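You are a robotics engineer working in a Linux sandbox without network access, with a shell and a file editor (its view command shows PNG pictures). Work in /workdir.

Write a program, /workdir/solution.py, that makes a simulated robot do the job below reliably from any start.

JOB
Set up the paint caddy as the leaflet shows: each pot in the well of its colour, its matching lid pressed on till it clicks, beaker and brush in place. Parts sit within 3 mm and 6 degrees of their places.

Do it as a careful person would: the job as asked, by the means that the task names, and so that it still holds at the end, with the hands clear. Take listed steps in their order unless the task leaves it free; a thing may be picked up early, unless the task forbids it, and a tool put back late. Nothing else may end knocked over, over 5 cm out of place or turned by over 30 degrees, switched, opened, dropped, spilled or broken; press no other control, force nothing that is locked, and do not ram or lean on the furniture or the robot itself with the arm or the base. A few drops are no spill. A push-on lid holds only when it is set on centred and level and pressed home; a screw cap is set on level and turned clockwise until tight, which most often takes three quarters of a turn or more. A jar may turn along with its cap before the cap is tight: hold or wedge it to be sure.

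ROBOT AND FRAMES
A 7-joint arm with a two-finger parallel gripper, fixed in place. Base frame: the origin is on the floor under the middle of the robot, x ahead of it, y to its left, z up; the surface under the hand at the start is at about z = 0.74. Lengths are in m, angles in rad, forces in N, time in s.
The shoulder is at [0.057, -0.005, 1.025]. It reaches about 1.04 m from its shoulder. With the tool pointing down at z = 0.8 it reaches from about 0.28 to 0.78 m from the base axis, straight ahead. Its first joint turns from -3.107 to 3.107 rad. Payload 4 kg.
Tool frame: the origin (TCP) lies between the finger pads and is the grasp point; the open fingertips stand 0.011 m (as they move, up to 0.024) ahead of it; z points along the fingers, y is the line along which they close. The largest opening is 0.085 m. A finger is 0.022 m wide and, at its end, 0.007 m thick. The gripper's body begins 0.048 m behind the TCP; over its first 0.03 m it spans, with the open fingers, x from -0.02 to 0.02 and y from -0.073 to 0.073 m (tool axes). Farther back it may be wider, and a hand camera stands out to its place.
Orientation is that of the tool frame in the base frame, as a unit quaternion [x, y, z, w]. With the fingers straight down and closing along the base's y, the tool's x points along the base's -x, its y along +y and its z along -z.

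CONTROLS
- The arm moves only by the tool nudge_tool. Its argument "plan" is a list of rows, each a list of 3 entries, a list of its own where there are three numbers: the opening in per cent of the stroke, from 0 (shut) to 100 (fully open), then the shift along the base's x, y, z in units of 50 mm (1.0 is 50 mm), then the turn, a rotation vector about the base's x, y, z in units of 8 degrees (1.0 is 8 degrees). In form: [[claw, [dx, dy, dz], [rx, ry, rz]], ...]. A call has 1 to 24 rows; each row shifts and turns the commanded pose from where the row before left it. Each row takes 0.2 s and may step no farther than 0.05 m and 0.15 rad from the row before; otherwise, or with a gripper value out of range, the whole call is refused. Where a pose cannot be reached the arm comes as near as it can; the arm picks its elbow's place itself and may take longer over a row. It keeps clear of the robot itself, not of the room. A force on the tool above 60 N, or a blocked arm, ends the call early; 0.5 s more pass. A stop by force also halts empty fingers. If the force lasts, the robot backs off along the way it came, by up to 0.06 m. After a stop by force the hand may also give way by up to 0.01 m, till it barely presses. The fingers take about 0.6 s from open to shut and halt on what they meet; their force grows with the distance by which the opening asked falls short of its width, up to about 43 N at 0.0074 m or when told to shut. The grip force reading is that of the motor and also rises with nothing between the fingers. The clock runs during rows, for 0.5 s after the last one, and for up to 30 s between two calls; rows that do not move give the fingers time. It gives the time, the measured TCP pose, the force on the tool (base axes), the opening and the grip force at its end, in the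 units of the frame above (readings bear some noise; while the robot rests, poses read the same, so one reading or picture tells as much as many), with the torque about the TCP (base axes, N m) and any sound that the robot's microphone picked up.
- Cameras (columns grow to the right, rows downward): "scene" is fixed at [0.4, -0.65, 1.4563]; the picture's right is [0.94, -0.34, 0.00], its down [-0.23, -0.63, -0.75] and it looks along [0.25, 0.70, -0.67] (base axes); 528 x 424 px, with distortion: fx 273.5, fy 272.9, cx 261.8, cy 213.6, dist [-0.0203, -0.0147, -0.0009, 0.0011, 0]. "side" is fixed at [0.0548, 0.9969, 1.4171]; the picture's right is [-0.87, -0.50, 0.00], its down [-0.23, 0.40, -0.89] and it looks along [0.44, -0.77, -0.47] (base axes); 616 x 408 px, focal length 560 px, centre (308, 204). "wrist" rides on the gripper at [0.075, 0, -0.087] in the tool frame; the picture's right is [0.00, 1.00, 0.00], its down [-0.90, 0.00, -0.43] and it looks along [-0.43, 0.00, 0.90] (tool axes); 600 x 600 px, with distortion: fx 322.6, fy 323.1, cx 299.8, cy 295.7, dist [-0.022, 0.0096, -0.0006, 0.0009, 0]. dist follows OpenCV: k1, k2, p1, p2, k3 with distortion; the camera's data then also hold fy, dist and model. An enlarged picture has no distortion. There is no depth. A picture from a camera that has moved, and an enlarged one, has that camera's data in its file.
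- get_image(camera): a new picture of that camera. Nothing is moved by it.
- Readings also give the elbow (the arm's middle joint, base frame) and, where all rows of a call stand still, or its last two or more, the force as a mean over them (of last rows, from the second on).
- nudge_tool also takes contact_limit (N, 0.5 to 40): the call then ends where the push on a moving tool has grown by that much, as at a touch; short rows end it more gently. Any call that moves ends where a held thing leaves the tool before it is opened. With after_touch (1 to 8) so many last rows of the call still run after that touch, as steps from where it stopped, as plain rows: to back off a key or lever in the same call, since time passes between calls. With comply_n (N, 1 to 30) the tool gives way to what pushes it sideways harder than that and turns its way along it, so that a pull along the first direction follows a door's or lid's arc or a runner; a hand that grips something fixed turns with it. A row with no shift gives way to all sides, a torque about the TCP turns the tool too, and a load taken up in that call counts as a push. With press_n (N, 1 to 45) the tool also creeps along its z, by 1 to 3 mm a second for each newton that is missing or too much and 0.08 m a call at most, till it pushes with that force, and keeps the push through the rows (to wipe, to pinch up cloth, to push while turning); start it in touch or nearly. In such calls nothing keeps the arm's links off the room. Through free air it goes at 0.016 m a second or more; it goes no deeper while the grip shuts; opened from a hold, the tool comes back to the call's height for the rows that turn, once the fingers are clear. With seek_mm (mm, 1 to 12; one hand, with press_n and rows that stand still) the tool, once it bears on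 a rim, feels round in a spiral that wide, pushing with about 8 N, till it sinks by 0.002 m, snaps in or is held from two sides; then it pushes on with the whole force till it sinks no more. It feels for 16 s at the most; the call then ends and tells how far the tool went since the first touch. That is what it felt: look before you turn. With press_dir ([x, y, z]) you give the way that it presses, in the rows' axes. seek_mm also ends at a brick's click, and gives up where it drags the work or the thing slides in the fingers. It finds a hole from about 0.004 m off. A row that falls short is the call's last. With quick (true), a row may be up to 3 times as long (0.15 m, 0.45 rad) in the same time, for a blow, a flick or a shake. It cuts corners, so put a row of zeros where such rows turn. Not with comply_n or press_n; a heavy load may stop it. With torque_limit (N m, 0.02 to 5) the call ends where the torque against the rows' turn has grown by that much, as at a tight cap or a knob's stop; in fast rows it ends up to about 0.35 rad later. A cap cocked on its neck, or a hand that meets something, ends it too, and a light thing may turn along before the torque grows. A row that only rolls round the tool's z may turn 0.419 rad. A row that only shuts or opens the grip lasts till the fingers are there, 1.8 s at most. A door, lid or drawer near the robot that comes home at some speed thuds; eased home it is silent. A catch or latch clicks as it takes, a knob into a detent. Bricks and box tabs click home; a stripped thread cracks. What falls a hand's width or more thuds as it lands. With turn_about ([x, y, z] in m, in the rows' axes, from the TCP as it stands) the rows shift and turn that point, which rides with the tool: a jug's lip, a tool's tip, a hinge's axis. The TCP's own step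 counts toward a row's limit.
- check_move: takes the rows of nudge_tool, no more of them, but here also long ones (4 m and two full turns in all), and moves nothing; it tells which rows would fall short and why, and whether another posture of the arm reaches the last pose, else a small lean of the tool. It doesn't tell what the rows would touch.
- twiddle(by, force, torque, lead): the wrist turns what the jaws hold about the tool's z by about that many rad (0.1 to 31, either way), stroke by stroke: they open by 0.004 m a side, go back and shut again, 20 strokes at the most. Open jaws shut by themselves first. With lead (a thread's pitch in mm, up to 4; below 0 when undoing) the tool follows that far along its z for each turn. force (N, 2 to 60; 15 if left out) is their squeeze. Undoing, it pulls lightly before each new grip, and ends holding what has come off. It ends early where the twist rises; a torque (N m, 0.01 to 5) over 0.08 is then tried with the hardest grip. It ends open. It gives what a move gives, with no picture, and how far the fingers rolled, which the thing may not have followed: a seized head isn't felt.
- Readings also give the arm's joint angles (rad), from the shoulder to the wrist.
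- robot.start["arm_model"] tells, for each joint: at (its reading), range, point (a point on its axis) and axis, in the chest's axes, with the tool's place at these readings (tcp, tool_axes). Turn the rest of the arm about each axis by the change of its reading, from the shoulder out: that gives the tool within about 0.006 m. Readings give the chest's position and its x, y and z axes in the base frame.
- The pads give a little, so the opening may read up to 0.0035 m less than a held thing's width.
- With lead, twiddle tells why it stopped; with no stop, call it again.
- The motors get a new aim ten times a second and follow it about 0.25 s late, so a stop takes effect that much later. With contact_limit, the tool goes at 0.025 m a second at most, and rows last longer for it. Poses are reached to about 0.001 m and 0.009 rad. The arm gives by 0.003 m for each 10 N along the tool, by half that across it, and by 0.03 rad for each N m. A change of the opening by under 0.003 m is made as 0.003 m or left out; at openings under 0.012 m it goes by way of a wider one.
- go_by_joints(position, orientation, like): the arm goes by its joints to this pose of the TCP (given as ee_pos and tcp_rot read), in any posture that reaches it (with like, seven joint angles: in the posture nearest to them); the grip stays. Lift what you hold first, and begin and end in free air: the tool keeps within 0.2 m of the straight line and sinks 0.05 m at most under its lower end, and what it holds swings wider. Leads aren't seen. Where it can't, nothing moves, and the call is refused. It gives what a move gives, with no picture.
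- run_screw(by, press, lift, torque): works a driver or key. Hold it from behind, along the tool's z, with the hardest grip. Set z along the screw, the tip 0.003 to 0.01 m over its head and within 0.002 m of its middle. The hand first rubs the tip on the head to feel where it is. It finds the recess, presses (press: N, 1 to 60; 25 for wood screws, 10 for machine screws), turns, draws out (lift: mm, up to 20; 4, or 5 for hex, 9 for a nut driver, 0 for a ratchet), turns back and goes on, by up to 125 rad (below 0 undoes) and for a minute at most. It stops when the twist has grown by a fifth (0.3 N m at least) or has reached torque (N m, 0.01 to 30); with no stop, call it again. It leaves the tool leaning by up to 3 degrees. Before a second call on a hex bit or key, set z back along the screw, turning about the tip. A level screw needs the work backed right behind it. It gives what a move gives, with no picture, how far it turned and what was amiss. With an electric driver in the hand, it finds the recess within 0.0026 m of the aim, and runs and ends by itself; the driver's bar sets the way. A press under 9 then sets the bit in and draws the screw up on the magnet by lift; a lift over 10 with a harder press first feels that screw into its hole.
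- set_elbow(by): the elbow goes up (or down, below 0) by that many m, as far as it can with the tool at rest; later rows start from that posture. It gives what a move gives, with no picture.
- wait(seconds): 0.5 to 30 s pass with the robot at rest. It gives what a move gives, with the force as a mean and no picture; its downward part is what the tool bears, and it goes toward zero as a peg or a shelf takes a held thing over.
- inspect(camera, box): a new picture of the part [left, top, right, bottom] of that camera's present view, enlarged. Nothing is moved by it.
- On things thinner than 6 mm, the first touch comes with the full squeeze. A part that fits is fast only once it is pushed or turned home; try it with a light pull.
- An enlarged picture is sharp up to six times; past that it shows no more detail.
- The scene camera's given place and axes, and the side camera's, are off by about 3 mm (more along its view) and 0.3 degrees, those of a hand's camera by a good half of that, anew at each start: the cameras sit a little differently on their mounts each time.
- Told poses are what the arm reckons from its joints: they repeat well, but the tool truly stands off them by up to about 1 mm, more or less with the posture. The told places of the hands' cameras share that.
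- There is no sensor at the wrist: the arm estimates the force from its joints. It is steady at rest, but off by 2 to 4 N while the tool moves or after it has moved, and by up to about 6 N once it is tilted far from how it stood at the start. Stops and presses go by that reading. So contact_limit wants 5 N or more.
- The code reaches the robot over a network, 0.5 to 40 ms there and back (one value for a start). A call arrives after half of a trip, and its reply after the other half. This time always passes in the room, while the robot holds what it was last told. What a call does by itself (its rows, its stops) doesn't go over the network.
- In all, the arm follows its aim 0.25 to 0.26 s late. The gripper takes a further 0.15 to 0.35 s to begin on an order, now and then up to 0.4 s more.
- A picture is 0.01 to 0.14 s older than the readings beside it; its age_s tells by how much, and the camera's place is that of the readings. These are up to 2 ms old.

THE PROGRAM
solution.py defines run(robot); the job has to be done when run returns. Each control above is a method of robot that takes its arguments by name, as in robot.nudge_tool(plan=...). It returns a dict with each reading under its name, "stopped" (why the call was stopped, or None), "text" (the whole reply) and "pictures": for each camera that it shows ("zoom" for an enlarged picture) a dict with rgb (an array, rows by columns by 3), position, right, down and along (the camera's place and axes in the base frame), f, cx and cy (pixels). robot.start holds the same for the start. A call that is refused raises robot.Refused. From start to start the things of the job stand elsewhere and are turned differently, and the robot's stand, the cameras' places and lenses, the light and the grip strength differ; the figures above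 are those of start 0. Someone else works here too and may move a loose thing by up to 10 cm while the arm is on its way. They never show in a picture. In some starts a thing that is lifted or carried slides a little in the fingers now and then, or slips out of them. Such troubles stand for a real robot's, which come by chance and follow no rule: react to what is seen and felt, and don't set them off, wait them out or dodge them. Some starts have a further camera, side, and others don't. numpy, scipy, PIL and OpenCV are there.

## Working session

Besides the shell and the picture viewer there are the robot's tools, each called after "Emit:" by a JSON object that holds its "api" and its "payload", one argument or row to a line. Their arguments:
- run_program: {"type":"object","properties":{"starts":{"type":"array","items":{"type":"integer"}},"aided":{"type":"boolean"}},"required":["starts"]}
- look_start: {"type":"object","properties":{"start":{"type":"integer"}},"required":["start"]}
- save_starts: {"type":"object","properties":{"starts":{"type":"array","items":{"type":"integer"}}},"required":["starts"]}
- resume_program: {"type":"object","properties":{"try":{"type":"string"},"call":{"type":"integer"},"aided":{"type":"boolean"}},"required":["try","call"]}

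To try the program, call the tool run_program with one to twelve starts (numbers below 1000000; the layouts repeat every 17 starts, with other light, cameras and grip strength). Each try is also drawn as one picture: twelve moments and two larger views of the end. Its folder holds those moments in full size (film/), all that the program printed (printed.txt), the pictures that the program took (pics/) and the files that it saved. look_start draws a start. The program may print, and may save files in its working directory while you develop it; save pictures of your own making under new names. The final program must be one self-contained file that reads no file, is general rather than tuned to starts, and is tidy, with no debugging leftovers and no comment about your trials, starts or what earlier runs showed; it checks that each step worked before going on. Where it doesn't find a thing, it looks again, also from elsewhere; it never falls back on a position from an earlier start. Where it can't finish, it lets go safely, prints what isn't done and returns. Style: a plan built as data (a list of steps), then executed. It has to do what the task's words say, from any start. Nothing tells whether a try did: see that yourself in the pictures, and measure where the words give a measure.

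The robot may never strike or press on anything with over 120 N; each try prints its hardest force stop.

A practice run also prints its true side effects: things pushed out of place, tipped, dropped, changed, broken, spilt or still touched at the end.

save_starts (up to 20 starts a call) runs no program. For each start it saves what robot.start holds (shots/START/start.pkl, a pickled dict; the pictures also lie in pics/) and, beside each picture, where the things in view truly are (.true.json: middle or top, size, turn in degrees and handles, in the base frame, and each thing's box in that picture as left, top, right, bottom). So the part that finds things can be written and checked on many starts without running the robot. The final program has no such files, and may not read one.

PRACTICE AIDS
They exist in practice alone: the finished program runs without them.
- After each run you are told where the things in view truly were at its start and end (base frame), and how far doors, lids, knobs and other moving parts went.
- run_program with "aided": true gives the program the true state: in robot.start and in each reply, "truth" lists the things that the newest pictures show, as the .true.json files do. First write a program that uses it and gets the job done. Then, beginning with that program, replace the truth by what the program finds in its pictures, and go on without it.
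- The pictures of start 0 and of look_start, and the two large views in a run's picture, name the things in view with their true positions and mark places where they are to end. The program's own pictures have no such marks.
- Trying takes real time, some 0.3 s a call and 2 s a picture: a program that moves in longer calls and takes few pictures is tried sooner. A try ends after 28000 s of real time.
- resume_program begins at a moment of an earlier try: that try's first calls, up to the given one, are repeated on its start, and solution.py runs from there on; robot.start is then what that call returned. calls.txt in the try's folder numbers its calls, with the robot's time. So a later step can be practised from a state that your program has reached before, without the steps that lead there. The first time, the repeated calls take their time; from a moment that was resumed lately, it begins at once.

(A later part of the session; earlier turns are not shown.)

View /tmp/m.png

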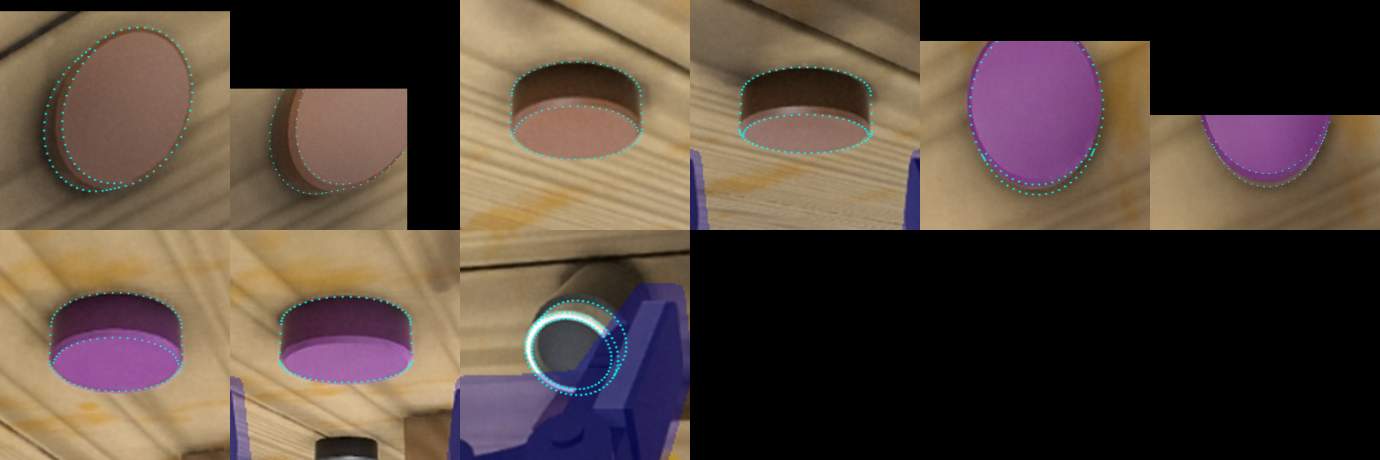

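```bash
cd /workdir && ls && wc -l parts/*.py solution.py && cat parts/d_scene.py
```

```text
bench.pkl
bench.py
build.sh
c1.py
c2.py
c3.py
c4.py
c5.py
c6.py
cmp.py
col_runs.pkl
col_shots.pkl
cols.pkl
dev.py
e1.py
ed.py
ev.py
fall.pkl
gains.pkl
lg.sh
mkbench.py
mkfall.py
montage.py
mounts.pkl
parts
pics
probe_lib.py
qs.py
replay.py
rgbs.pkl
runs
shots
sol_dev.py
solution.py
start0
summ.py
t1.py
t10.py
t11.py
t12.py
t13.py
t14.py
t15.py
t16.py
t17.py
t18.py
t19.py
t2.py
t20.py
t21.py
t22.py
t23.py
t24.py
t25.py
t26.py
t27.py
t28.py
t29.py
t3.py
t30.py
t31.py
t32.py
t33.py
t34.py
t35.py
t4.py
t5.py
t6.py
t7.py
t8.py
t9.py
tints.pkl
v
vis.py
   267 parts/a_model.py
   682 parts/b_vision.py
   176 parts/c_arm.py
   265 parts/d_scene.py
   516 parts/e_job.py
    93 parts/z_dev.py
  1906 solution.py
  3905 total


# --------------------------------------------------------------------------
# What is known of the table, and poses that fit in with it
# --------------------------------------------------------------------------

HOVER = 0.085
SPARE = 0.014
SEAT_PITCH, MOST_PITCH = (-0.5, 0.7), np.array([-0.78, 1.0])
ON_ITS_SIDE = np.radians(92)
WHOLE_TABLE = (-0.2, -0.95), (1.0, 0.95)


class Scene:
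    """The caddy, the leaflet, and the parts: loose ones in base axes, placed ones in the caddy's.

    doubts: sightings that a closer look didn't bear out. snags: grips that the hand couldn't get to.
    """

    def __init__(self):
        self.caddy = None
        self.sheet = None
        self.loose = {}
        self.placed = {}
        self.last_seen = {}
        self.table_spots = []
        self.doubts = []
        self.snags = []

    def lose(self, name, point):
        self.loose.pop(name, None)
        self.placed.pop(name, None)
        self.last_seen[name] = np.array([*point[:2], TABLE + 0.015])

    def things(self, but=""):
        placed = {name: self.caddy.carried(thing) for name, thing in self.placed.items()}
        return [thing for name, thing in {**self.loose, **placed}.items() if name != but]

    def caddy_distance(self, points):
        local = self.caddy.local(points)
        boxes = [((0, 0), CADDY_HALF, CADDY_TOP)] + [(place, (0.004, 0.011), CRADLE_TOP) for place in CRADLES]
        return np.min([gap(*(np.abs(local[:, :2] - place) - half).T, local[:, 2] - top)
                       for place, half, top in boxes], 0)

    def sheet_distance(self, points):
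        if self.sheet is None:
            return np.ones(len(points))
        back, side, height = (self.sheet.local(points) - TABLE * UP).T
        face = (height * SHEET_LEAN - back * SHEET_HEIGHT) / np.hypot(SHEET_LEAN, SHEET_HEIGHT)
        return gap(face, back - STAND_DEPTH, np.abs(side) - SHEET_WIDTH / 2, height - SHEET_HEIGHT) - 0.012

    def clearances(self, points, but=""):
        """The least distance of the points from each obstacle."""
        middle = points.mean(0)
        near = [thing for thing in self.things(but) if norm((thing.centre - middle)[:2]) < 0.25]
        solids = [self.caddy_distance, self.sheet_distance] + [thing.distance for thing in near]
        return np.array([distance(points).min() for distance in solids] + [points[:, 2].min() - TABLE])

    def carry_height(self):
        """A height at which anything passes over all that stands on the table."""
        tops = [thing.centre[2] + thing.half_height for thing in self.things()]
        return max([TABLE + SHAPES["beaker"].length] + tops) + 0.016

    def caddy_blocks(self):
        body = corners(*np.outer(CADDY_HALF, (-1, 1)), (TABLE, CADDY_TOP))
        return [self.caddy.world(body)] + [self.caddy.carried(thing).hull() for thing in self.placed.values()]

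    def update(self, views, plan, parts, least=FAIR):
        """Note where the views show any of these parts on the table."""
        hidden = self.caddy_blocks()
        for kind in ("beaker", "pot", "brush", "lid"):
            views, hidden = [view.without(hidden) for view in views], []
            wanted = [part for part in parts if part.kind == kind]
            found = [thing for thing in (find_things(views, plan, kind) if wanted else [])
                     if self.sheet_distance(thing.centre[None])[0] > -0.005]
            if not found:
                continue
            merits = np.array([[merit(thing, part.paint) for thing in found] for part in wanted])
            for row, column in zip(*linear_sum_assignment(np.maximum(merits, least), maximize=True)):
                thing = replace(found[column], paint=wanted[row].paint)
                if merits[row, column] > least and self.believable(thing, views):
                    self.loose[thing.name] = thing
                    hidden.append(thing.hull())

    def believable(self, thing, views):
        """A sighting that isn't clear counts only if no other part is known there, and its old place is in view."""
        old = self.loose.get(thing.name)
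        taken = any(other.distance(thing.centre) < 0 for other in self.things(but=thing.name))
        return merit(thing, thing.paint) > CLEAR or not taken and (old is None or bool(views_of(views, old)))

    def update_fallen(self, views, plan, part):
        """Note where the views show a part that may lie anyhow."""
        known = [thing for thing in self.things() if merit(examine(views, thing), thing.paint) > CLEAR]
        for thing in find_fallen(views, plan, part, known):
            doubted = any(norm(thing.centre - doubt.centre) < 0.008 and thing.axis @ doubt.axis > 0.7
                          for doubt in self.doubts)
            if self.could_rest(thing) and not doubted:
                self.loose[thing.name] = thing
                return

    def could_rest(self, thing):
        """Whether a part in this pose is inside nothing else, and borne by something."""
        on_table = abs(thing.bottom - TABLE) < 0.001 and (thing.plumb or abs(thing.axis[2]) < 0.01)
        core = thing.centre + np.array([[-1], [0], [1]]) * (thing.shape.length / 2 - 0.006) * thing.axis
        inside = [other.distance(core).min() for other in self.things(but=thing.name)]
        return (thing.bottom > TABLE - 0.004 and min([*self.clearances(core[1:2], thing.name), *inside]) > -0.003
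                and (on_table or self.clearances(thing.hull(), thing.name)[:-1].min() < 0.006))

    def roomy_spots(self, name):
        """The places on the table with the most room round them, within easy reach."""
        missing = [point for other, point in self.last_seen.items()
                   if other not in {name, *self.loose, *self.placed}]

        def worth(spot):
            room = min(*self.clearances(spot[None], name)[:-1], *(norm(spot - point) - 0.03 for point in missing))
            return min(room, 0.14) - 0.3 * abs(norm((spot - SHOULDER)[:2]) - 0.5)

        return sorted(self.table_spots, key=worth, reverse=True)[:6]


def grip_pose(thing, yaw, pitch, roll=0.0):
    """The pose that has a part between the pads, with the fingertips just clear of what is under it."""
    pose = Pose(thing.centre, yaw, pitch, roll)
    span = pose.relative(thing).span()
    on_edge = np.array([-0.008 * np.sin(pitch), 0, fingertip(span)])
    depth = thing.grip - (PAD_HALF - abs(on_edge[0])) * abs(np.sin(pitch)) - (span / 2 + 0.011) * abs(np.sin(roll))
    return pose.shifted(-pose.rotation @ (on_edge + Pose(thing.centre, yaw, pitch).rotation.T @ UP * depth))


def by_ends(held):
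    return abs(held.axis @ Y) > 0.7


def resting_pitch(held):
    """The hand's pitch at which a held part stands upright, or lies level if it can't or mustn't stand."""
    forward, _, down = held.axis
    if by_ends(held):
        return 0.0
    return np.arctan(down / forward) if held.kind == "brush" else np.arctan2(forward, -down)


def seat_pose(held, goal, yaw):
    """The pose that puts a held part, given in tool axes, at its goal.

    The yaw counts only for a part that is to stand; the brush sets its own.
    """
    pitch = resting_pitch(held)
    if not goal.plumb:
        yaw = heading(goal.axis) - heading(Pose(goal.centre, 0.0, pitch).rotation @ held.axis)
    pose = Pose(goal.centre, yaw, pitch)
    return pose.shifted(-pose.rotation @ held.centre)


def strain(scene, pose, thing):
    """How awkward it is to take or leave a part in this pose; infinite if it can't be done."""
    way = [pose, pose.back(0.03), pose.back(HOVER), pose.raised(0.03), pose.raised(HOVER + 0.015)]
    reach = min(station.reach for station in way)
    if reach < 0:
        return np.inf
    hand = hand_points(round(pose.relative(thing).span() + SPARE, 3))
    room = scene.clearances(np.vstack([station.world(hand) for station in way]), thing.name)
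    if room.min() < 0.0005:
        return np.inf
    straight_wrist = max(0, 1 - pose.posture[1] / 0.9)
    snags = sum(norm(shift) < 0.01 and norm(spin) < 0.2 for shift, spin in map(pose.step_to, scene.snags))
    return (12 * np.sum(np.maximum(0, 1 - room / 0.016)**2) + 4 * max(0, 1 - reach / 0.05)**2 + 6 * straight_wrist**2
            + 0.3 * pose.twist**2 + 3 * pose.pitch**2 + 4 * abs(pose.pitch) + 20 * abs(pose.roll) + 15 * snags)


def least_strain(scene, poses, thing):
    return min(((strain(scene, pose, thing), pose) for pose in poses), key=lambda pair: pair[0])


def free_yaws(point, step=15):
    return heading(point - SHOULDER) + np.radians(np.arange(-135, 136, step))


def best_seat(scene, held, goal):
    """The strain and pose for seating a held part; the strain is infinite if it needs another grip."""
    if by_ends(held) or not SEAT_PITCH[0] < resting_pitch(held) < SEAT_PITCH[1]:
        return np.inf, None
    yaws = free_yaws(goal.centre) if goal.plumb else [0.0]
    return least_strain(scene, [seat_pose(held, goal, yaw) for yaw in yaws], goal)


def best_rest(scene, held, goal):
    """The strain, the pose and the part for setting it down on the table, upright or else on its side."""
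    options, wanted, hand = [], resting_pitch(held), hand_points(round(held.span() + SPARE, 3))
    if abs(wanted - np.clip(wanted, *MOST_PITCH)) > 1.0:
        wanted -= np.sign(wanted) * ON_ITS_SIDE
    for spot in scene.roomy_spots(held.name):
        for share in (1.0, 0.8, 0.6):
            pitch = np.clip(wanted, *share * MOST_PITCH)
            for yaw in free_yaws(spot)[::2]:
                pose = Pose(spot, yaw, pitch)
                part = replace(pose.carried(held), centre=spot).on(TABLE)
                pose = pose.shifted(part.centre - pose.world(held.centre))
                pose = pose.raised(np.clip(TABLE + 0.001 - pose.world(hand)[:, 2].min(), 0, 0.006))
                if scene.clearances(np.vstack([part.hull(), part.centre]), part.name)[:-1].min() > 0.015:
                    cost = strain(scene, pose, part) + 30 * abs(pitch - wanted)
                    options.append((cost + awkward_lie(part, goal), pose, part))
    return min(options, key=lambda option: option[0], default=(np.inf, None, None))


def awkward_lie(part, goal):
    """A cost for a lying part's heading: best is as at its goal, or else not away from the robot."""
    own, wanted = (wrap(heading(thing.axis) - heading(thing.centre - SHOULDER)) for thing in (part, goal))
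    if goal.plumb:
        return 10 * norm(part.axis[:2]) * max(0.0, np.cos(own))
    return 3 * abs(abs(own) - abs(wanted))


def grip_choices(scene, thing):
    """Yield (strain, pose) of the best grip for each way the part can sit in the hand."""
    pitches = [0, 7, 14, -7, 21, -14, 28, 35, -25]
    if thing.tipped:
        pitches += [-33, -42, 45, 55]
    hemmed_in = scene.clearances(thing.hull(), thing.name)[:-1].min() < 0.015
    yaws = free_yaws(thing.centre, 3 if hemmed_in else 15)
    for pitch in np.radians(pitches):
        if thing.plumb:
            yield least_strain(scene, [grip_pose(thing, yaw, pitch) for yaw in yaws], thing)
            continue
        for end in (heading(thing.axis), heading(-thing.axis)):
            options = []
            for skew in (0.0, -0.2, 0.2) + (-0.4, 0.4) * (thing.kind != "lid"):
                rolls = (0.0,) if skew else (0.0, -0.08, 0.08, -0.16, 0.16)
                cost, pose = least_strain(scene, [grip_pose(thing, end + skew, pitch, r) for r in rolls], thing)
                options.append((cost + 15 * abs(skew), pose))
            yield min(options, key=lambda pair: pair[0])
            if thing.kind != "brush" and abs(thing.axis[2]) < 0.3:
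                yield least_strain(scene, [grip_pose(thing, end + np.pi / 2, pitch)], thing)


def gripped(pose, thing):
    """A part in tool axes, once the closing pads have centred and squared it."""
    held = pose.relative(thing)
    return replace(held, centre=held.centre * [1, 0, 1], axis=unit(held.axis * (Y if by_ends(held) else X + UP)))


def best_grip(scene, thing, goal):
    """The easiest grip from which the goal is in reach, or else the one that best rights the part."""
    best, choice = np.inf, None
    for cost, pose in grip_choices(scene, thing):
        if cost < best:
            held = gripped(pose, thing)
            pitch = resting_pitch(held)
            tilt_left = 2.0 if by_ends(held) else abs(pitch - np.clip(pitch, *MOST_PITCH))
            cost += min(best_seat(scene, held, goal)[0], 200 + 60 * tilt_left)
        if cost < best:
            best, choice = cost, pose
    if choice is None:
        raise DeadEnd(f"there is no way to grip the {thing.name}")
    return choice


def viewpoint(scene, target, distance, twist=0.0, pitch=0.15):
    """A pose in reach from which the camera has the target in sight, above the fingers."""
    pose = Pose(target, heading(target - SHOULDER) + twist, pitch)
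    pose = pose.shifted(-pose.rotation @ (CAMERA + distance * np.array([-0.2, 0, 0.98])))
    easy = Pose.of_polar(0.48, *pose.polar[1:])
    for option in swing(pose, easy, np.linspace(0, 1, 21)):
        if option.reach > 0.01 and scene.sheet_distance(option.world(hand_points(STROKE))).min() > 0.02:
            return option
    return easy
```

```bash
cd /workdir && cat parts/e_job.py
```

```text
# --------------------------------------------------------------------------
# The job
# --------------------------------------------------------------------------

@dataclass
class Step:
    """Put one part at its goal, given in the caddy's axes; needs names a part that must be in place."""
    goal: Thing
    needs: str = ""

    @property
    def name(self):
        return self.goal.name


def make_plan(paints):
    """The leaflet's order: pots, then lids, each back row first; then beaker and brush."""
    def standing(kind, place, floor, paint=""):
        return Thing(kind, np.array([*place, floor + SHAPES[kind].length / 2]), paint=paint)

    wells = list(zip(WELLS, paints))
    return ([Step(standing("pot", well, CADDY_TOP - WELL_DEPTH, paint)) for well, paint in wells]
            + [Step(standing("lid", well, LID_SEAT, paint), f"{paint} pot") for well, paint in wells]
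            + [Step(standing("beaker", RECESS, CADDY_TOP - RECESS_DEPTH)),
               Step(Thing("brush", np.array([*np.mean(CRADLES, 0), BRUSH_REST]), X))])


class Job:
    """Carries out steps with the arm, and keeps the scene up to date."""

    def __init__(self, robot):
        self.arm = Arm(robot)
        self.scene = Scene()
        self.plan = []
        self.held = None
        self.clicked = set()

    # Getting about ---------------------------------------------------------

    def travel(self, target):
        """Go to a pose, by way of the plain posture if the empty arm has strayed from it."""
        if self.held is None and self.arm.tangled:
            self.untangle()
        self.cross(target)

    def cross(self, target):
        """Go up, across above everything and round the leaflet, then down."""
        arm, scene = self.arm, self.scene
        load = hand_points(STROKE) if self.held is None else np.vstack([hand_points(STROKE), self.held.hull()])

        def lack(pose):
            return max(0.0, scene.carry_height() - pose.world(load)[:, 2].min())

        def room(inset):
            poses = swing(start, stop, np.linspace(0.1, 0.9, 9), inset)
            return min(0.03, *(min(scene.sheet_distance(p.world(load)).min(), 3 * p.reach) for p in poses))

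        start, stop = arm.pose.raised(lack(arm.pose)), target.raised(lack(target))
        sag = max(map(lack, swing(start, stop, np.linspace(0, 1, 7))))
        start, stop = start.raised(sag), stop.raised(sag)
        if start.position[2] > arm.pose.position[2] + 0.004:
            arm.move(start)
        arm.move(stop, inset=max((0.0, 0.04, 0.08, -0.04, 0.13, 0.2), key=room))
        if stop.position[2] > target.position[2] + 0.001:
            arm.move(target)

    def untangle(self):
        """Bring the arm back into its plain posture, high over the table."""
        arm, pose = self.arm, self.arm.pose
        bearing = np.clip(pose.bearing, -1.2, 1.2)
        for stop in (pose.raised(0.05), Pose.of_polar(0.48, bearing, 1.05, pose.twist, pose.pitch / 2)):
            with suppress(Setback):
                self.cross(stop)
        arm.stuck = False
        with suppress(*arm.setbacks):
            arm.unwind(Pose.of_polar(0.46, bearing, 1.08, 0.0, 0.1))

    def look(self):
        """A picture with the hand, and what it holds, masked."""
        view = self.arm.past_hand(self.arm.look())
        return view if self.held is None else view.without([self.arm.pose.world(self.held.hull())])

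    def look_at(self, target, distance, twist=0.0):
        pitch = 0.15 if self.held is None else np.clip(self.arm.pose.pitch, -0.2, 0.4)
        self.travel(viewpoint(self.scene, target, distance, twist, pitch))
        return self.look()

    def look_round(self, target, again):
        """Three pictures of a place from different sides, and from other sides for each value of again."""
        outward = heading(target - SHOULDER)
        return [self.look_at(target - 0.09 * level(outward + side), 0.25, 0.6 * side)
                for side in ((-1.25, 0.0, 1.25), (2.1, 0.5, -2.1))[again]]

    # Finding things --------------------------------------------------------

    def fan(self, again):
        """Pictures of the whole table, from other places for each value of again."""
        radius, height, pitch = ((0.52, 1.13, 0.36), (0.44, 1.08, 0.2), (0.60, 1.13, 0.5))[again % 3]
        bearings = np.radians(np.arange(-75, 76, 30) if again == 0 else np.arange(-100, 101, 25))
        views = []
        for bearing in bearings[::-1] if self.arm.pose.bearing > 0 else bearings:
            pose = Pose.of_polar(radius, bearing, height, 0.0, pitch)
            if self.scene.caddy is not None:
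                self.travel(pose)
            elif views:
                self.arm.move(pose)
            else:
                self.arm.unwind(pose)
            views.append(self.look())
        return views

    def survey(self):
        """Look the table over till the plan can be built."""
        self.arm.grip(STROKE)
        for again in range(4):
            with suppress(*self.arm.setbacks):
                self.take_stock(self.fan(again))
            if self.plan:
                return
        raise DeadEnd("the caddy can't be found")

    def take_stock(self, views):
        """Find the caddy, the leaflet and the parts in pictures of the whole table, and build the plan."""
        arm, scene = self.arm, self.scene
        caddy = find_caddy(views, Plan(*WHOLE_TABLE))
        if caddy is None or caddy.score < 0.3:
            return
        gain = white_balance(views, caddy)
        arm.colour_gain = arm.colour_gain * gain
        views = [view.balanced(gain) for view in views]
        scene.caddy, scene.sheet = caddy, find_sheet(views) or scene.sheet
        paints = self.calibrate()
        if paints:
            self.plan = make_plan(paints)
            scene.update([view.corrected(arm.mount_error) for view in views], Plan(*WHOLE_TABLE), self.wanted(), FAINT)
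            scene.table_spots = [(a.centre + b.centre) / 2 * [1, 1, 0] + (TABLE + 0.02) * UP
                                 for a, b in combinations_with_replacement(scene.loose.values(), 2)]

    def calibrate(self):
        """Learn how the camera sits from three views of the caddy. Returns the wells' paints, or None."""
        scene, views, caddies = self.scene, [], []
        for twist in (-1.3, 0.0, 1.3):
            views.append(self.look_at(scene.caddy.world(CADDY_TOP * UP), 0.25, twist))
            if not self.track_caddy(views[-1]):
                return None
            caddies.append(scene.caddy)
        error, discord = fit_mount(views, caddies)
        if discord > 2:
            return None
        self.arm.mount_error = self.arm.mount_error + error
        views = [view.corrected(error) for view in views]
        scene.caddy = fit_caddy(views, scene.caddy)
        return read_rings(views, scene.caddy)

    def track_caddy(self, view):
        """Measure the caddy anew. Returns False if the picture doesn't show it."""
        scene = self.scene
        caddy = fit_caddy([view.without(scene.caddy_blocks()[1:])], scene.caddy)
        if caddy.score < 0.55:
            found = find_caddy([view], Plan.around(scene.caddy.position, 0.3))
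            if found is not None:
                hidden = [found.carried(thing).hull() for thing in scene.placed.values()]
                caddy = fit_caddy([view.without(hidden)], found)
        if caddy.score >= 0.55:
            scene.caddy = caddy
        return caddy.score >= 0.55

    def seek_caddy(self):
        for twist in (0.0, 1.0, -1.0):
            if self.track_caddy(self.look_at(self.scene.caddy.world(CADDY_TOP * UP), 0.33, twist)):
                return
        raise Setback("the caddy is out of sight")

    def wanted(self):
        """The parts that are neither in place nor in the hand."""
        return [step.goal for step in self.plan
                if step.name not in self.scene.placed and (self.held is None or step.name != self.held.name)]

    def sight(self, thing):
        """Look at a part and its neighbours from here. Returns the part, or None if it has gone."""
        scene, view = self.scene, self.look()
        in_front = [other.hull() for other in scene.things(but=thing.name)
                    if norm(other.centre - view.eye) < norm(thing.centre - view.eye)]
        sightings = [examine([view.without(hidden)], thing)
                     for hidden in ([], in_front, in_front + scene.caddy_blocks()[:1])]
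        if thing.tipped:  # Shade falsifies the colour of its upright faces, so a clear outline has to do.
            sightings += [replace(seen, colour=thing.colour) for seen in sightings if seen.score > CLEAR]
        seen = max(sightings, key=lambda sighting: merit(sighting, thing.paint))
        if merit(seen, thing.paint) > FAIR:
            scene.loose[thing.name] = seen
            others = [part for part in self.wanted() if part.name != thing.name]
            scene.update([view.without([seen.hull()])], Plan.around(thing.centre, 0.13), others)
        else:
            scene.lose(thing.name, thing.centre)
            scene.doubts.append(thing)
            scene.update([view], Plan.around(thing.centre, 0.18), self.wanted())
        return scene.loose.get(thing.name)

    def search(self, part):
        """Look for a part round where it was last seen, then all over the table."""
        scene, last_seen = self.scene, self.scene.last_seen.get(part.name)
        self.arm.grip(STROKE)
        for again in range(2 if last_seen is None else 0, 4):
            if again < 2:
                views, plan = self.look_round(last_seen, again), Plan.around(last_seen, 0.25)
            else:
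                views, plan = self.fan(again - 1), Plan(*WHOLE_TABLE)
            scene.update(views, plan, self.wanted())
            if part.name not in scene.loose:
                scene.update_fallen(views, plan, part)
            if part.name not in scene.loose and again == 3:
                scene.update(views, plan, [part], FAINT)
            if part.name in scene.loose:
                return
        if scene.doubts:
            scene.doubts.clear()
            raise Setback(f"the {part.name} is found nowhere else, so its doubted places get another look")
        raise DeadEnd(f"the {part.name} can't be found")

    # Picking ---------------------------------------------------------------

    def approach(self, step):
        """Bring the open fingers just over a part. Returns the part and the pose that grips it."""
        arm, scene = self.arm, self.scene
        for _ in range(4):
            if step.name not in scene.loose:
                break
            thing = scene.loose[step.name]
            grip = best_grip(scene, thing, scene.caddy.carried(step.goal))
            planned = strain(scene, grip, thing)
            span = grip.relative(thing).span()
            arm.claw = 100 * (span + SPARE) / STROKE
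            self.travel(grip.back(HOVER))
            for looks in range(4):
                seen = self.sight(thing)
                if seen is None or norm(seen.centre - thing.centre) > 0.012 or seen.axis @ thing.axis < 0.98:
                    break
                steady = looks > 0 and norm(seen.centre - thing.centre) < 0.003
                swivel = 0.0 if thing.plumb else wrap(heading(seen.axis) - heading(thing.axis))
                thing, grip = seen, grip_pose(seen, grip.yaw + swivel, grip.pitch, grip.roll)
                if strain(scene, grip, thing) > planned + 4:
                    break
                if steady:
                    return thing, grip
                depth = fingertip(span) - grip.local(thing.hull())[:, 2].min()
                arm.move(grip.back(min(depth + 0.014, 0.055)))
        raise Setback(f"the {step.name} isn't where it was seen")

    def pick(self, step):
        arm = self.arm
        thing, grip = self.approach(step)
        if not arm.feel(grip, pace=0.005) and norm(arm.pose.position - grip.position) > 0.002:
            arm.feel(grip)
        if norm(arm.pose.position - grip.position) > 0.0035:
            arm.move(grip.back(HOVER))
            self.scene.snags.append(grip)
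            raise Setback(f"the fingers stopped short of the {step.name}")
        arm.grip(0.0)
        self.held = gripped(arm.pose, thing)
        self.scene.lose(step.name, thing.centre)
        if abs(arm.width - self.held.span()) > 0.004:
            self.let_go()
            raise Setback(f"the fingers missed the {step.name}")

    def let_go(self):
        """Open round the held part and draw back to where the camera sees it."""
        span, self.held = self.held.span(), None
        self.arm.grip(max(span, self.arm.width) + SPARE - 0.003)
        self.arm.move(self.arm.pose.back(HOVER))

    # Placing ---------------------------------------------------------------

    def measure_held(self, view):
        """See how the part sits in the fingers now, since it may have slid."""
        seen = fit_held(view, self.arm.pose, self.held)
        if seen.score < 0.35 or self.arm.width < seen.span() / 2:
            raise Setback(f"the {seen.name} doesn't show in the fingers")
        self.held = seen

    def line_up(self, step):
        """Bring the held part just over its place. Returns the pose that seats it."""
        arm, scene = self.arm, self.scene
        goal = step.goal
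        if step.needs:
            goal = replace(goal, centre=np.array([*scene.placed[step.needs].centre[:2], goal.centre[2]]))
        seat = None
        for _ in range(8):
            if seat is None:
                cost, seat = best_seat(scene, self.held, scene.caddy.carried(goal))
                if np.isinf(cost):
                    return None
                self.travel(seat.raised(max(0.04, scene.carry_height() - goal.bottom)))
            view = arm.look()
            self.measure_held(view)
            if not self.track_caddy(arm.past_hand(view).without([arm.pose.world(self.held.hull())])):
                self.seek_caddy()
                seat = None
                continue
            old, seat = seat, seat_pose(self.held, scene.caddy.carried(goal), seat.yaw)
            ready = seat.raised(goal.shape.entry + 0.007)
            if norm(seat.position - old.position) > 0.02:
                seat = None
            elif norm(ready.position - arm.pose.position) < 0.0035:
                return seat
            elif norm((ready.position - arm.pose.position)[:2]) > 0.004:
                arm.move(ready.at_height(max(ready.position[2], arm.pose.position[2])), ready)
            else:
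                arm.move(ready)
        raise Setback(f"the {step.name} can't be lined up")

    def lower(self, seat, entry):
        """Lower a part into its place, mending the aim on the way. Returns how far short it stopped."""
        arm, touches = self.arm, 0
        for height in (entry + 0.004, entry + 0.001, entry - 0.005, -0.002, -0.002):
            stop = seat.raised(height).shifted((arm.pose.position - seat.position) * [0.45, 0.45, 0])
            touches += arm.feel(stop, limit=7.0, pace=0.002 if height > 0 else 0.003)
            short = arm.pose.position[2] - seat.position[2]
            if arm.clicked or touches == 2 or short < (0.004 if touches else 0.001):
                break
        return short

    def press(self, most, run_up=0.0):
        """Push straight down in short steps till a lid clicks, then ease off. Returns whether it did.

        A run-up through free air goes on into the push without a halt, so that the lid is driven right home.
        """
        arm = self.arm
        aim, rest = arm.pose.raised(-run_up), arm.push
        arm.clicked = False
        if run_up:
            arm.send([(-0.003 * UP, np.zeros(3))] * round((run_up + 0.012) / 0.003))
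        while not arm.clicked and arm.push - rest < most and aim.position[2] - arm.pose.position[2] < 0.005:
            shift, spin = arm.pose.step_to(aim)
            if arm.send([(0.7 * shift * [1, 1, 0] - 0.003 * UP, 0.7 * spin)]):
                break
        for _ in range(4):
            if arm.push - rest > 3:
                shift, spin = arm.pose.step_to(aim)
                arm.send([((shift * [1, 1, 0] + (arm.push - rest) / 1800 * UP) / 2, spin / 2)] * 2)
        return arm.clicked

    def press_with_fingertips(self, step):
        """Press a lid that sits on its pot with the shut fingers, till it clicks."""
        arm, scene = self.arm, self.scene
        lid = scene.caddy.carried(scene.placed[step.name])
        top = lid.centre + lid.half_height * UP
        poses = [Pose(top, yaw, pitch).back(fingertip(0.0)) for pitch in (0.0, 0.15, -0.15, 0.3)
                 for yaw in free_yaws(top)]
        pose = least_strain(scene, poses, lid)[1]
        arm.grip(0.0)
        self.travel(pose.raised(0.012))
        if self.press(32.0, run_up=arm.pose.position[2] - pose.position[2]):
            self.clicked.add(step.name)
        arm.move(pose.back(HOVER))
        arm.grip(STROKE)
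        if not self.check(step, self.look()):
            raise Setback(f"the {step.name} isn't seen in its place")
        if step.name not in self.clicked:
            raise Setback(f"the {step.name} didn't click")

    def put_aside(self, step):
        """Set the held part down on the table, so that it can be gripped anew."""
        arm, scene = self.arm, self.scene
        cost, pose, part = best_rest(scene, self.held, scene.caddy.carried(step.goal))
        if np.isinf(cost):
            raise Setback(f"there is no room to set the {step.name} down")
        self.travel(pose.raised(0.06))
        arm.feel(pose.raised(-0.005), limit=7.0, pace=0.004)
        if arm.pose.position[2] > pose.position[2] + 0.011:
            arm.move(pose.raised(0.06))
            scene.table_spots = [spot for spot in scene.table_spots if norm((spot - part.centre)[:2]) > 0.06]
            raise Setback(f"something lies where the {step.name} was to be set down")
        if abs(pose.pitch - resting_pitch(self.held)) < 0.01:
            scene.loose[step.name] = part
        else:
            scene.lose(step.name, part.centre)
        self.let_go()

    def place(self, step):
        arm = self.arm
        seat = self.line_up(step)
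        if seat is None:
            self.put_aside(step)
            raise Setback(f"the {step.name} needs another grip")
        arm.clicked = False
        if self.lower(seat, step.goal.shape.entry) > step.goal.shape.play and not arm.clicked:
            arm.move(seat.raised(step.goal.shape.entry + 0.02))
            raise Setback(f"the {step.name} caught on an edge")
        if step.needs and (arm.clicked or self.press(26.0)):
            self.clicked.add(step.name)
        self.scene.loose[step.name] = self.scene.caddy.carried(step.goal)
        self.let_go()
        if not self.check(step, self.look()):
            raise Setback(f"the {step.name} isn't seen in its place")

    def check(self, step, *views):
        """See whether any of the views shows a part in its place, and file it as placed or as lost."""
        scene = self.scene
        for view in views:
            self.track_caddy(view.without([scene.caddy.carried(step.goal).hull()]))
            goal = scene.caddy.carried(step.goal)
            seen = examine([view], goal, reaches=(0.003, 0.002, 0.001))
            close = norm(seen.centre - goal.centre) < 0.0025 and angle_between(seen.axis, goal.axis) < np.radians(4)
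            if close and merit(seen, goal.paint) > (0.45 if goal.kind == "pot" else 0.3):
                scene.loose.pop(step.name, None)
                scene.placed[step.name] = scene.caddy.relative(seen)
                return True
        scene.lose(step.name, goal.centre)
        return False

    # Steps -----------------------------------------------------------------

    def done(self, step):
        return step.name in self.scene.placed and (not step.needs or step.name in self.clicked)

    def advance(self, step):
        """Take a step on from wherever it stands."""
        scene = self.scene
        if self.held is None and step.name not in scene.placed:
            if step.name not in scene.loose and not self.is_home(step):
                self.search(step.goal)
            if not self.is_home(step):
                self.clicked.discard(step.name)
                self.pick(step)
        if self.held is not None:
            self.place(step)
        if not self.done(step):
            self.press_with_fingertips(step)

    def is_home(self, step):
        """Whether a part last seen at its place proves to be in it; a clicked lid that is found there counts."""
        scene = self.scene
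        goal, thing = scene.caddy.carried(step.goal), scene.loose.get(step.name)
        where = scene.last_seen.get(step.name) if thing is None else thing.centre
        if step.name in scene.placed or where is None or norm((where - goal.centre)[:2]) > 0.008:
            return step.name in scene.placed
        if self.check(step, *[self.look_at(goal.centre, 0.2, twist) for twist in (0.0, 1.0)]):
            return True
        if thing is not None and step.name in self.clicked:
            scene.placed[step.name] = step.goal
        elif thing is not None:
            scene.loose[step.name] = thing
        return step.name in scene.placed

    def carry_out(self, step):
        """Do one step, with fresh attempts after setbacks."""
        failures_in_hand, self.scene.doubts, self.scene.snags = 0, [], []
        for _ in range(10):
            try:
                if failures_in_hand and self.arm.tangled:
                    self.untangle()
                if failures_in_hand >= 2:
                    failures_in_hand = 0
                    self.put_aside(step)
                self.advance(step)
                return
            except self.arm.setbacks as setback:
                print(f"Setback: {setback}")
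                self.check_grip()
                failures_in_hand = 0 if self.held is None else failures_in_hand + 1
                if isinstance(setback, DeadEnd):
                    return
        if self.held is not None:
            self.put_aside(step)

    def check_grip(self):
        """Feel whether the held part is still there; if not, it will lie somewhere under the hand."""
        if self.held is not None:
            self.arm.wait(3)
            if self.arm.width < self.held.span() / 2:
                self.scene.lose(self.held.name, self.arm.pose.position)
                self.held = None

    def review(self):
        """Look the caddy over, and strike off the parts that are no longer in their places."""
        scene = self.scene
        self.arm.grip(STROKE)
        self.seek_caddy()
        views = [self.look_at(scene.caddy.world(CADDY_TOP * UP), 0.25, twist) for twist in (-1.0, 1.0)]
        covered = {step.needs for step in self.plan if step.name in scene.placed}
        for step in self.plan:
            if step.name in scene.placed and step.name not in covered and not self.check(step, *views):
                self.is_home(step)

    def work(self):
        """Build the plan and run it, and once more for whatever the review finds amiss."""
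        self.survey()
        for _ in range(2):
            for step in self.plan:
                if not self.done(step) and (not step.needs or step.needs in self.scene.placed):
                    self.carry_out(step)
            with suppress(*self.arm.setbacks):
                self.review()
            if all(map(self.done, self.plan)):
                return

    def stand_clear(self):
        """Set down anything that is still held, and lift the hand away."""
        arm = self.arm
        if self.held is not None:
            arm.feel(arm.pose.raised(TABLE - arm.pose.carried(self.held).bottom), limit=7.0)
            self.let_go()
        arm.move(arm.pose.at_height(max(1.0, arm.pose.position[2])))


def run(robot):
    job = Job(robot)
    for stage in (job.work, job.stand_clear):
        try:
            stage()
        except Exception as error:  # Whatever ends the work, the hand must still let go and the rest be told.
            print(f"Stopped: {error}")
    undone = [step.name for step in job.plan if not job.done(step)] if job.plan else ["the whole job"]
    print("Not done: " + ", ".join(undone) if undone else "The caddy is set up.")
```

```bash
cd /workdir && cat parts/a_model.py
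```

```text
"""Set up the paint caddy as its leaflet shows.

The hand camera surveys the table. Each part is then picked, measured in the
fingers against the caddy, put in its place and checked. The plan is a list of
steps in the leaflet's order. Lengths are in m, angles in rad, forces in N.
"""
from contextlib import suppress
from copy import copy
from dataclasses import dataclass, field, replace
from functools import cached_property, lru_cache
from itertools import combinations_with_replacement

import cv2
import numpy as np
from scipy.optimize import least_squares, linear_sum_assignment
from scipy.spatial.transform import Rotation

# --------------------------------------------------------------------------
# The parts
# --------------------------------------------------------------------------

X, Y, UP = np.eye(3)
TABLE = 0.740

CADDY_HALF = np.array([0.135, 0.085])
CADDY_TOP = TABLE + 0.032
RING_RADIUS, WELL_RADIUS, WELL_DEPTH = 0.0285, 0.0198, 0.018
RECESS, RECESS_RADIUS, RECESS_DEPTH = (0.095, 0.017), 0.0258, 0.018
WELLS = [(x, y) for y in (0.050, -0.016) for x in (-0.099, -0.035, 0.029)]
CRADLES = [(-0.030, -0.072), (0.030, -0.072)]
CRADLE_TOP, BRUSH_REST = TABLE + 0.048, TABLE + 0.044
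LID_SEAT = CADDY_TOP - WELL_DEPTH + 0.0375
FLOORS = TABLE, CADDY_TOP - WELL_DEPTH, CADDY_TOP
SHEET_WIDTH, SHEET_HEIGHT, SHEET_LEAN, STAND_DEPTH = 0.42, 0.265, 0.134, 0.193
PAINTS = ("turmeric", "paprika", "cinnamon", "spinach", "beetroot", "charcoal")


@dataclass(frozen=True)
class Shape:
    """A round part, in coordinates along its axis from its middle.

    grip: how far below its middle the fingertips reach when it stands. entry: how
    far it sinks into its place. play: how much of that it may fall short. wall: the
    span of the painted cylinder. neck: (radius, span) of a white or shiny part.
    circles: (radius, place on the axis, the side from which it shows, whitening
    outward, or along the axis at a joint, as +1, -1 or 0 for any edge).
    """
    radius: float
    length: float
    grip: float
    entry: float
    play: float
    wall: tuple
    neck: tuple
    circles: tuple

    def half_height(self, axis):
        rise = np.minimum(np.abs(axis[..., 2]), 1.0)
        return rise * self.length / 2 + np.sqrt(1 - rise**2) * self.radius


SHAPES = {
    "pot": Shape(0.019, 0.046, 0.002, WELL_DEPTH, 0.008, (-0.020, 0.011), (0.016, (0.016, 0.022)), (
        (0.0141, 0.0230, "face", 1), (0.0141, 0.0185, "inside", 1), (0.0164, 0.0140, "front", -1),
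        (0.0162, 0.0220, "far", -1), (0.0162, 0.0228, "back", 0), (0.0180, 0.0135, "back", 0),
        (0.0190, -0.0210, "steep", 0), (0.0170, -0.0230, "flat", 0))),
    "lid": Shape(0.0197, 0.0135, 0.0047, 0.0085, 0.005, (-0.006, 0.005), (), (
        (0.0185, 0.0067, "front", 0), (0.0197, 0.0053, "far", 0), (0.0197, 0.0053, "back", 0),
        (0.0197, -0.0067, "near", 0), (0.0197, -0.0067, "far", 0), (0.0168, -0.0067, "face", 0))),
    "beaker": Shape(0.025, 0.062, -0.003, RECESS_DEPTH, 0.008, (-0.029, 0.030), (), (
        (0.0230, 0.0310, "face", 1), (0.0250, 0.0310, "front", -1), (0.0250, 0.0310, "far", 0),
        (0.0250, 0.0310, "back", 0), (0.0245, -0.0300, "near", 0), (0.0245, -0.0300, "far", 0))),
    "brush": Shape(0.0069, 0.150, 0.005, 0.010, 0.008, (-0.070, 0.034), (0.006, (0.038, 0.050)), (
        (0.0066, 0.0350, "joint", 1), (0.0063, 0.0520, "joint", -1), (0.0050, -0.0750, "rim", 0))),
}


@dataclass
class Thing:
    """A loose part: its middle, and its axis toward mouth, top or bristles."""
    kind: str
    centre: np.ndarray
    axis: np.ndarray = field(default_factory=UP.copy)
    paint: str = ""
    score: float = 0.0
    colour: np.ndarray = None

    @property
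    def shape(self):
        return SHAPES[self.kind]

    @property
    def name(self):
        return f"{self.paint} {self.kind}".strip()

    @property
    def colour_name(self):
        return self.paint or self.kind

    @property
    def half_height(self):
        return self.shape.half_height(self.axis)

    @property
    def bottom(self):
        return self.centre[2] - self.half_height

    @property
    def plumb(self):
        """Whether its axis is about vertical, either way up."""
        return abs(self.axis[2]) > 0.98

    @property
    def tipped(self):
        """Whether it ought to stand upright and doesn't."""
        return self.kind != "brush" and self.axis[2] < 0.98

    @property
    def grip(self):
        """How far below its middle the fingertips are to reach."""
        return self.shape.grip if abs(self.axis[2]) > 0.7 else min(0.010, self.shape.radius - 0.002)

    def span(self, across=Y):
        """Its width between fingers that close along a direction."""
        return self.shape.length if abs(self.axis @ across) > 0.7 else 2 * self.shape.radius

    def on(self, floor):
        return replace(self, centre=self.centre + (floor - self.bottom) * UP)

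    def moved(self, rotation, shift):
        return replace(self, centre=rotation @ self.centre + shift, axis=rotation @ self.axis)

    def hull(self):
        """Points on the two end circles of the enclosing cylinder."""
        ends = np.array([-0.5, 0.5])[:, None, None] * self.shape.length * self.axis
        return (self.centre + ends + self.shape.radius * spokes(self.axis, 12)).reshape(-1, 3)

    def distance(self, points):
        along = (points - self.centre) @ self.axis
        across = norm(points - self.centre - along[..., None] * self.axis)
        return gap(np.abs(along) - self.shape.length / 2, across - self.shape.radius)


class Axes:
    """Conversions for anything that has a position and a rotation."""

    def world(self, points):
        return np.asarray(points, float) @ self.rotation.T + self.position

    def local(self, points):
        return (np.asarray(points, float) - self.position) @ self.rotation

    def carried(self, thing):
        return thing.moved(self.rotation, self.position)

    def relative(self, thing):
        return thing.moved(self.rotation.T, self.local(np.zeros(3)))


@dataclass(frozen=True)
class Frame(Axes):
    """The place and heading of the caddy or the leaflet; lift is a height error."""
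    x: float
    y: float
    yaw: float
    lift: float = 0.0
    score: float = 0.0

    @property
    def position(self):
        return np.array([self.x, self.y, self.lift])

    @cached_property
    def rotation(self):
        return turn(UP * self.yaw)


def norm(vectors):
    return np.linalg.norm(vectors, axis=-1)


def unit(vectors):
    return vectors / np.maximum(norm(vectors), 1e-12)[..., None]


def wrap(angle):
    return (angle + np.pi) % (2 * np.pi) - np.pi


def turn(rotation_vector):
    return Rotation.from_rotvec(rotation_vector).as_matrix()


def level(angle):
    """The horizontal unit vector of a heading."""
    return np.stack([np.cos(angle), np.sin(angle), np.zeros_like(angle)], -1)


def heading(vector):
    return np.arctan2(vector[..., 1], vector[..., 0])


def angle_between(a, b):
    return np.arccos(np.clip(np.sum(a * b, -1), -1, 1))


def spokes(axis, count):
    """Unit vectors all round an axis."""
    first = unit(np.cross(axis, X if abs(axis[0]) < 0.8 else Y))
    angles = np.linspace(0, 2 * np.pi, count, endpoint=False)[:, None]
    return np.cos(angles) * first + np.sin(angles) * np.cross(axis, first)


def gap(*excess):
    """Signed distance to a solid from the excesses over its bounding faces."""
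    excess = np.stack(excess, -1)
    return norm(np.maximum(excess, 0)) + np.minimum(excess.max(-1), 0)


def corners(xs, ys, zs):
    return np.array([[x, y, z] for x in xs for y in ys for z in zs], float)


# --------------------------------------------------------------------------
# The hand's shape, in the tool frame
# --------------------------------------------------------------------------

STROKE = 0.085
CAMERA = np.array([0.075, 0.0, -0.087])
CAMERA_AXES = turn(-0.4445 * Y) @ turn(np.pi / 2 * UP)
PAD_HALF = 0.011
PALM = corners((-0.020, 0.020), (-0.040, 0.040), (-0.056, -0.085))


def fingertip(opening):
    """How far the fingertips stand ahead of the TCP at an opening."""
    swing = -0.103 + opening / 2 / 0.057
    return 0.0243 - 0.057 * (1 - np.sqrt(1 - swing**2))


def finger_blocks(opening):
    """Convex blocks, each given by eight corners, that enclose the fingers."""
    tip, half = fingertip(opening), opening / 2
    sections = [(PAD_HALF, half, half + 0.007, tip),
                (PAD_HALF, half, half + 0.011, tip - 0.030),
                (0.018, half + 0.001, half + 0.024, tip - 0.041),
                (0.020, 0.006, half / 2 + 0.046, -0.062)]
    blocks = []
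    for side in (-1, 1):
        quads = [corners((-w, w), (side * a, side * b), (z,)) for w, a, b, z in sections]
        blocks += [np.vstack(pair) for pair in zip(quads, quads[1:])]
    return blocks


@lru_cache
def hand_points(opening):
    """Points on the fingers, the camera, the hand's body and the wrist."""
    points = []
    for block in finger_blocks(opening):
        for quad in (block[:4], (block[:4] + block[4:]) / 2):
            points += [quad, (quad[:2] + quad[2:]) / 2]
    across = np.linspace(-0.045, 0.045, 6)
    points += [corners((-0.03, 0, 0.03), across, (-0.058,)),
               corners((-0.06, -0.045, 0.045, 0.063, 0.082, 0.10), across, (-0.072,)),
               corners((-0.06, 0.10), across, (-0.125,))]
    points += [0.05 * spokes(UP, 10) + z * UP for z in (-0.16, -0.22, -0.30)]
    return np.vstack(points)
```

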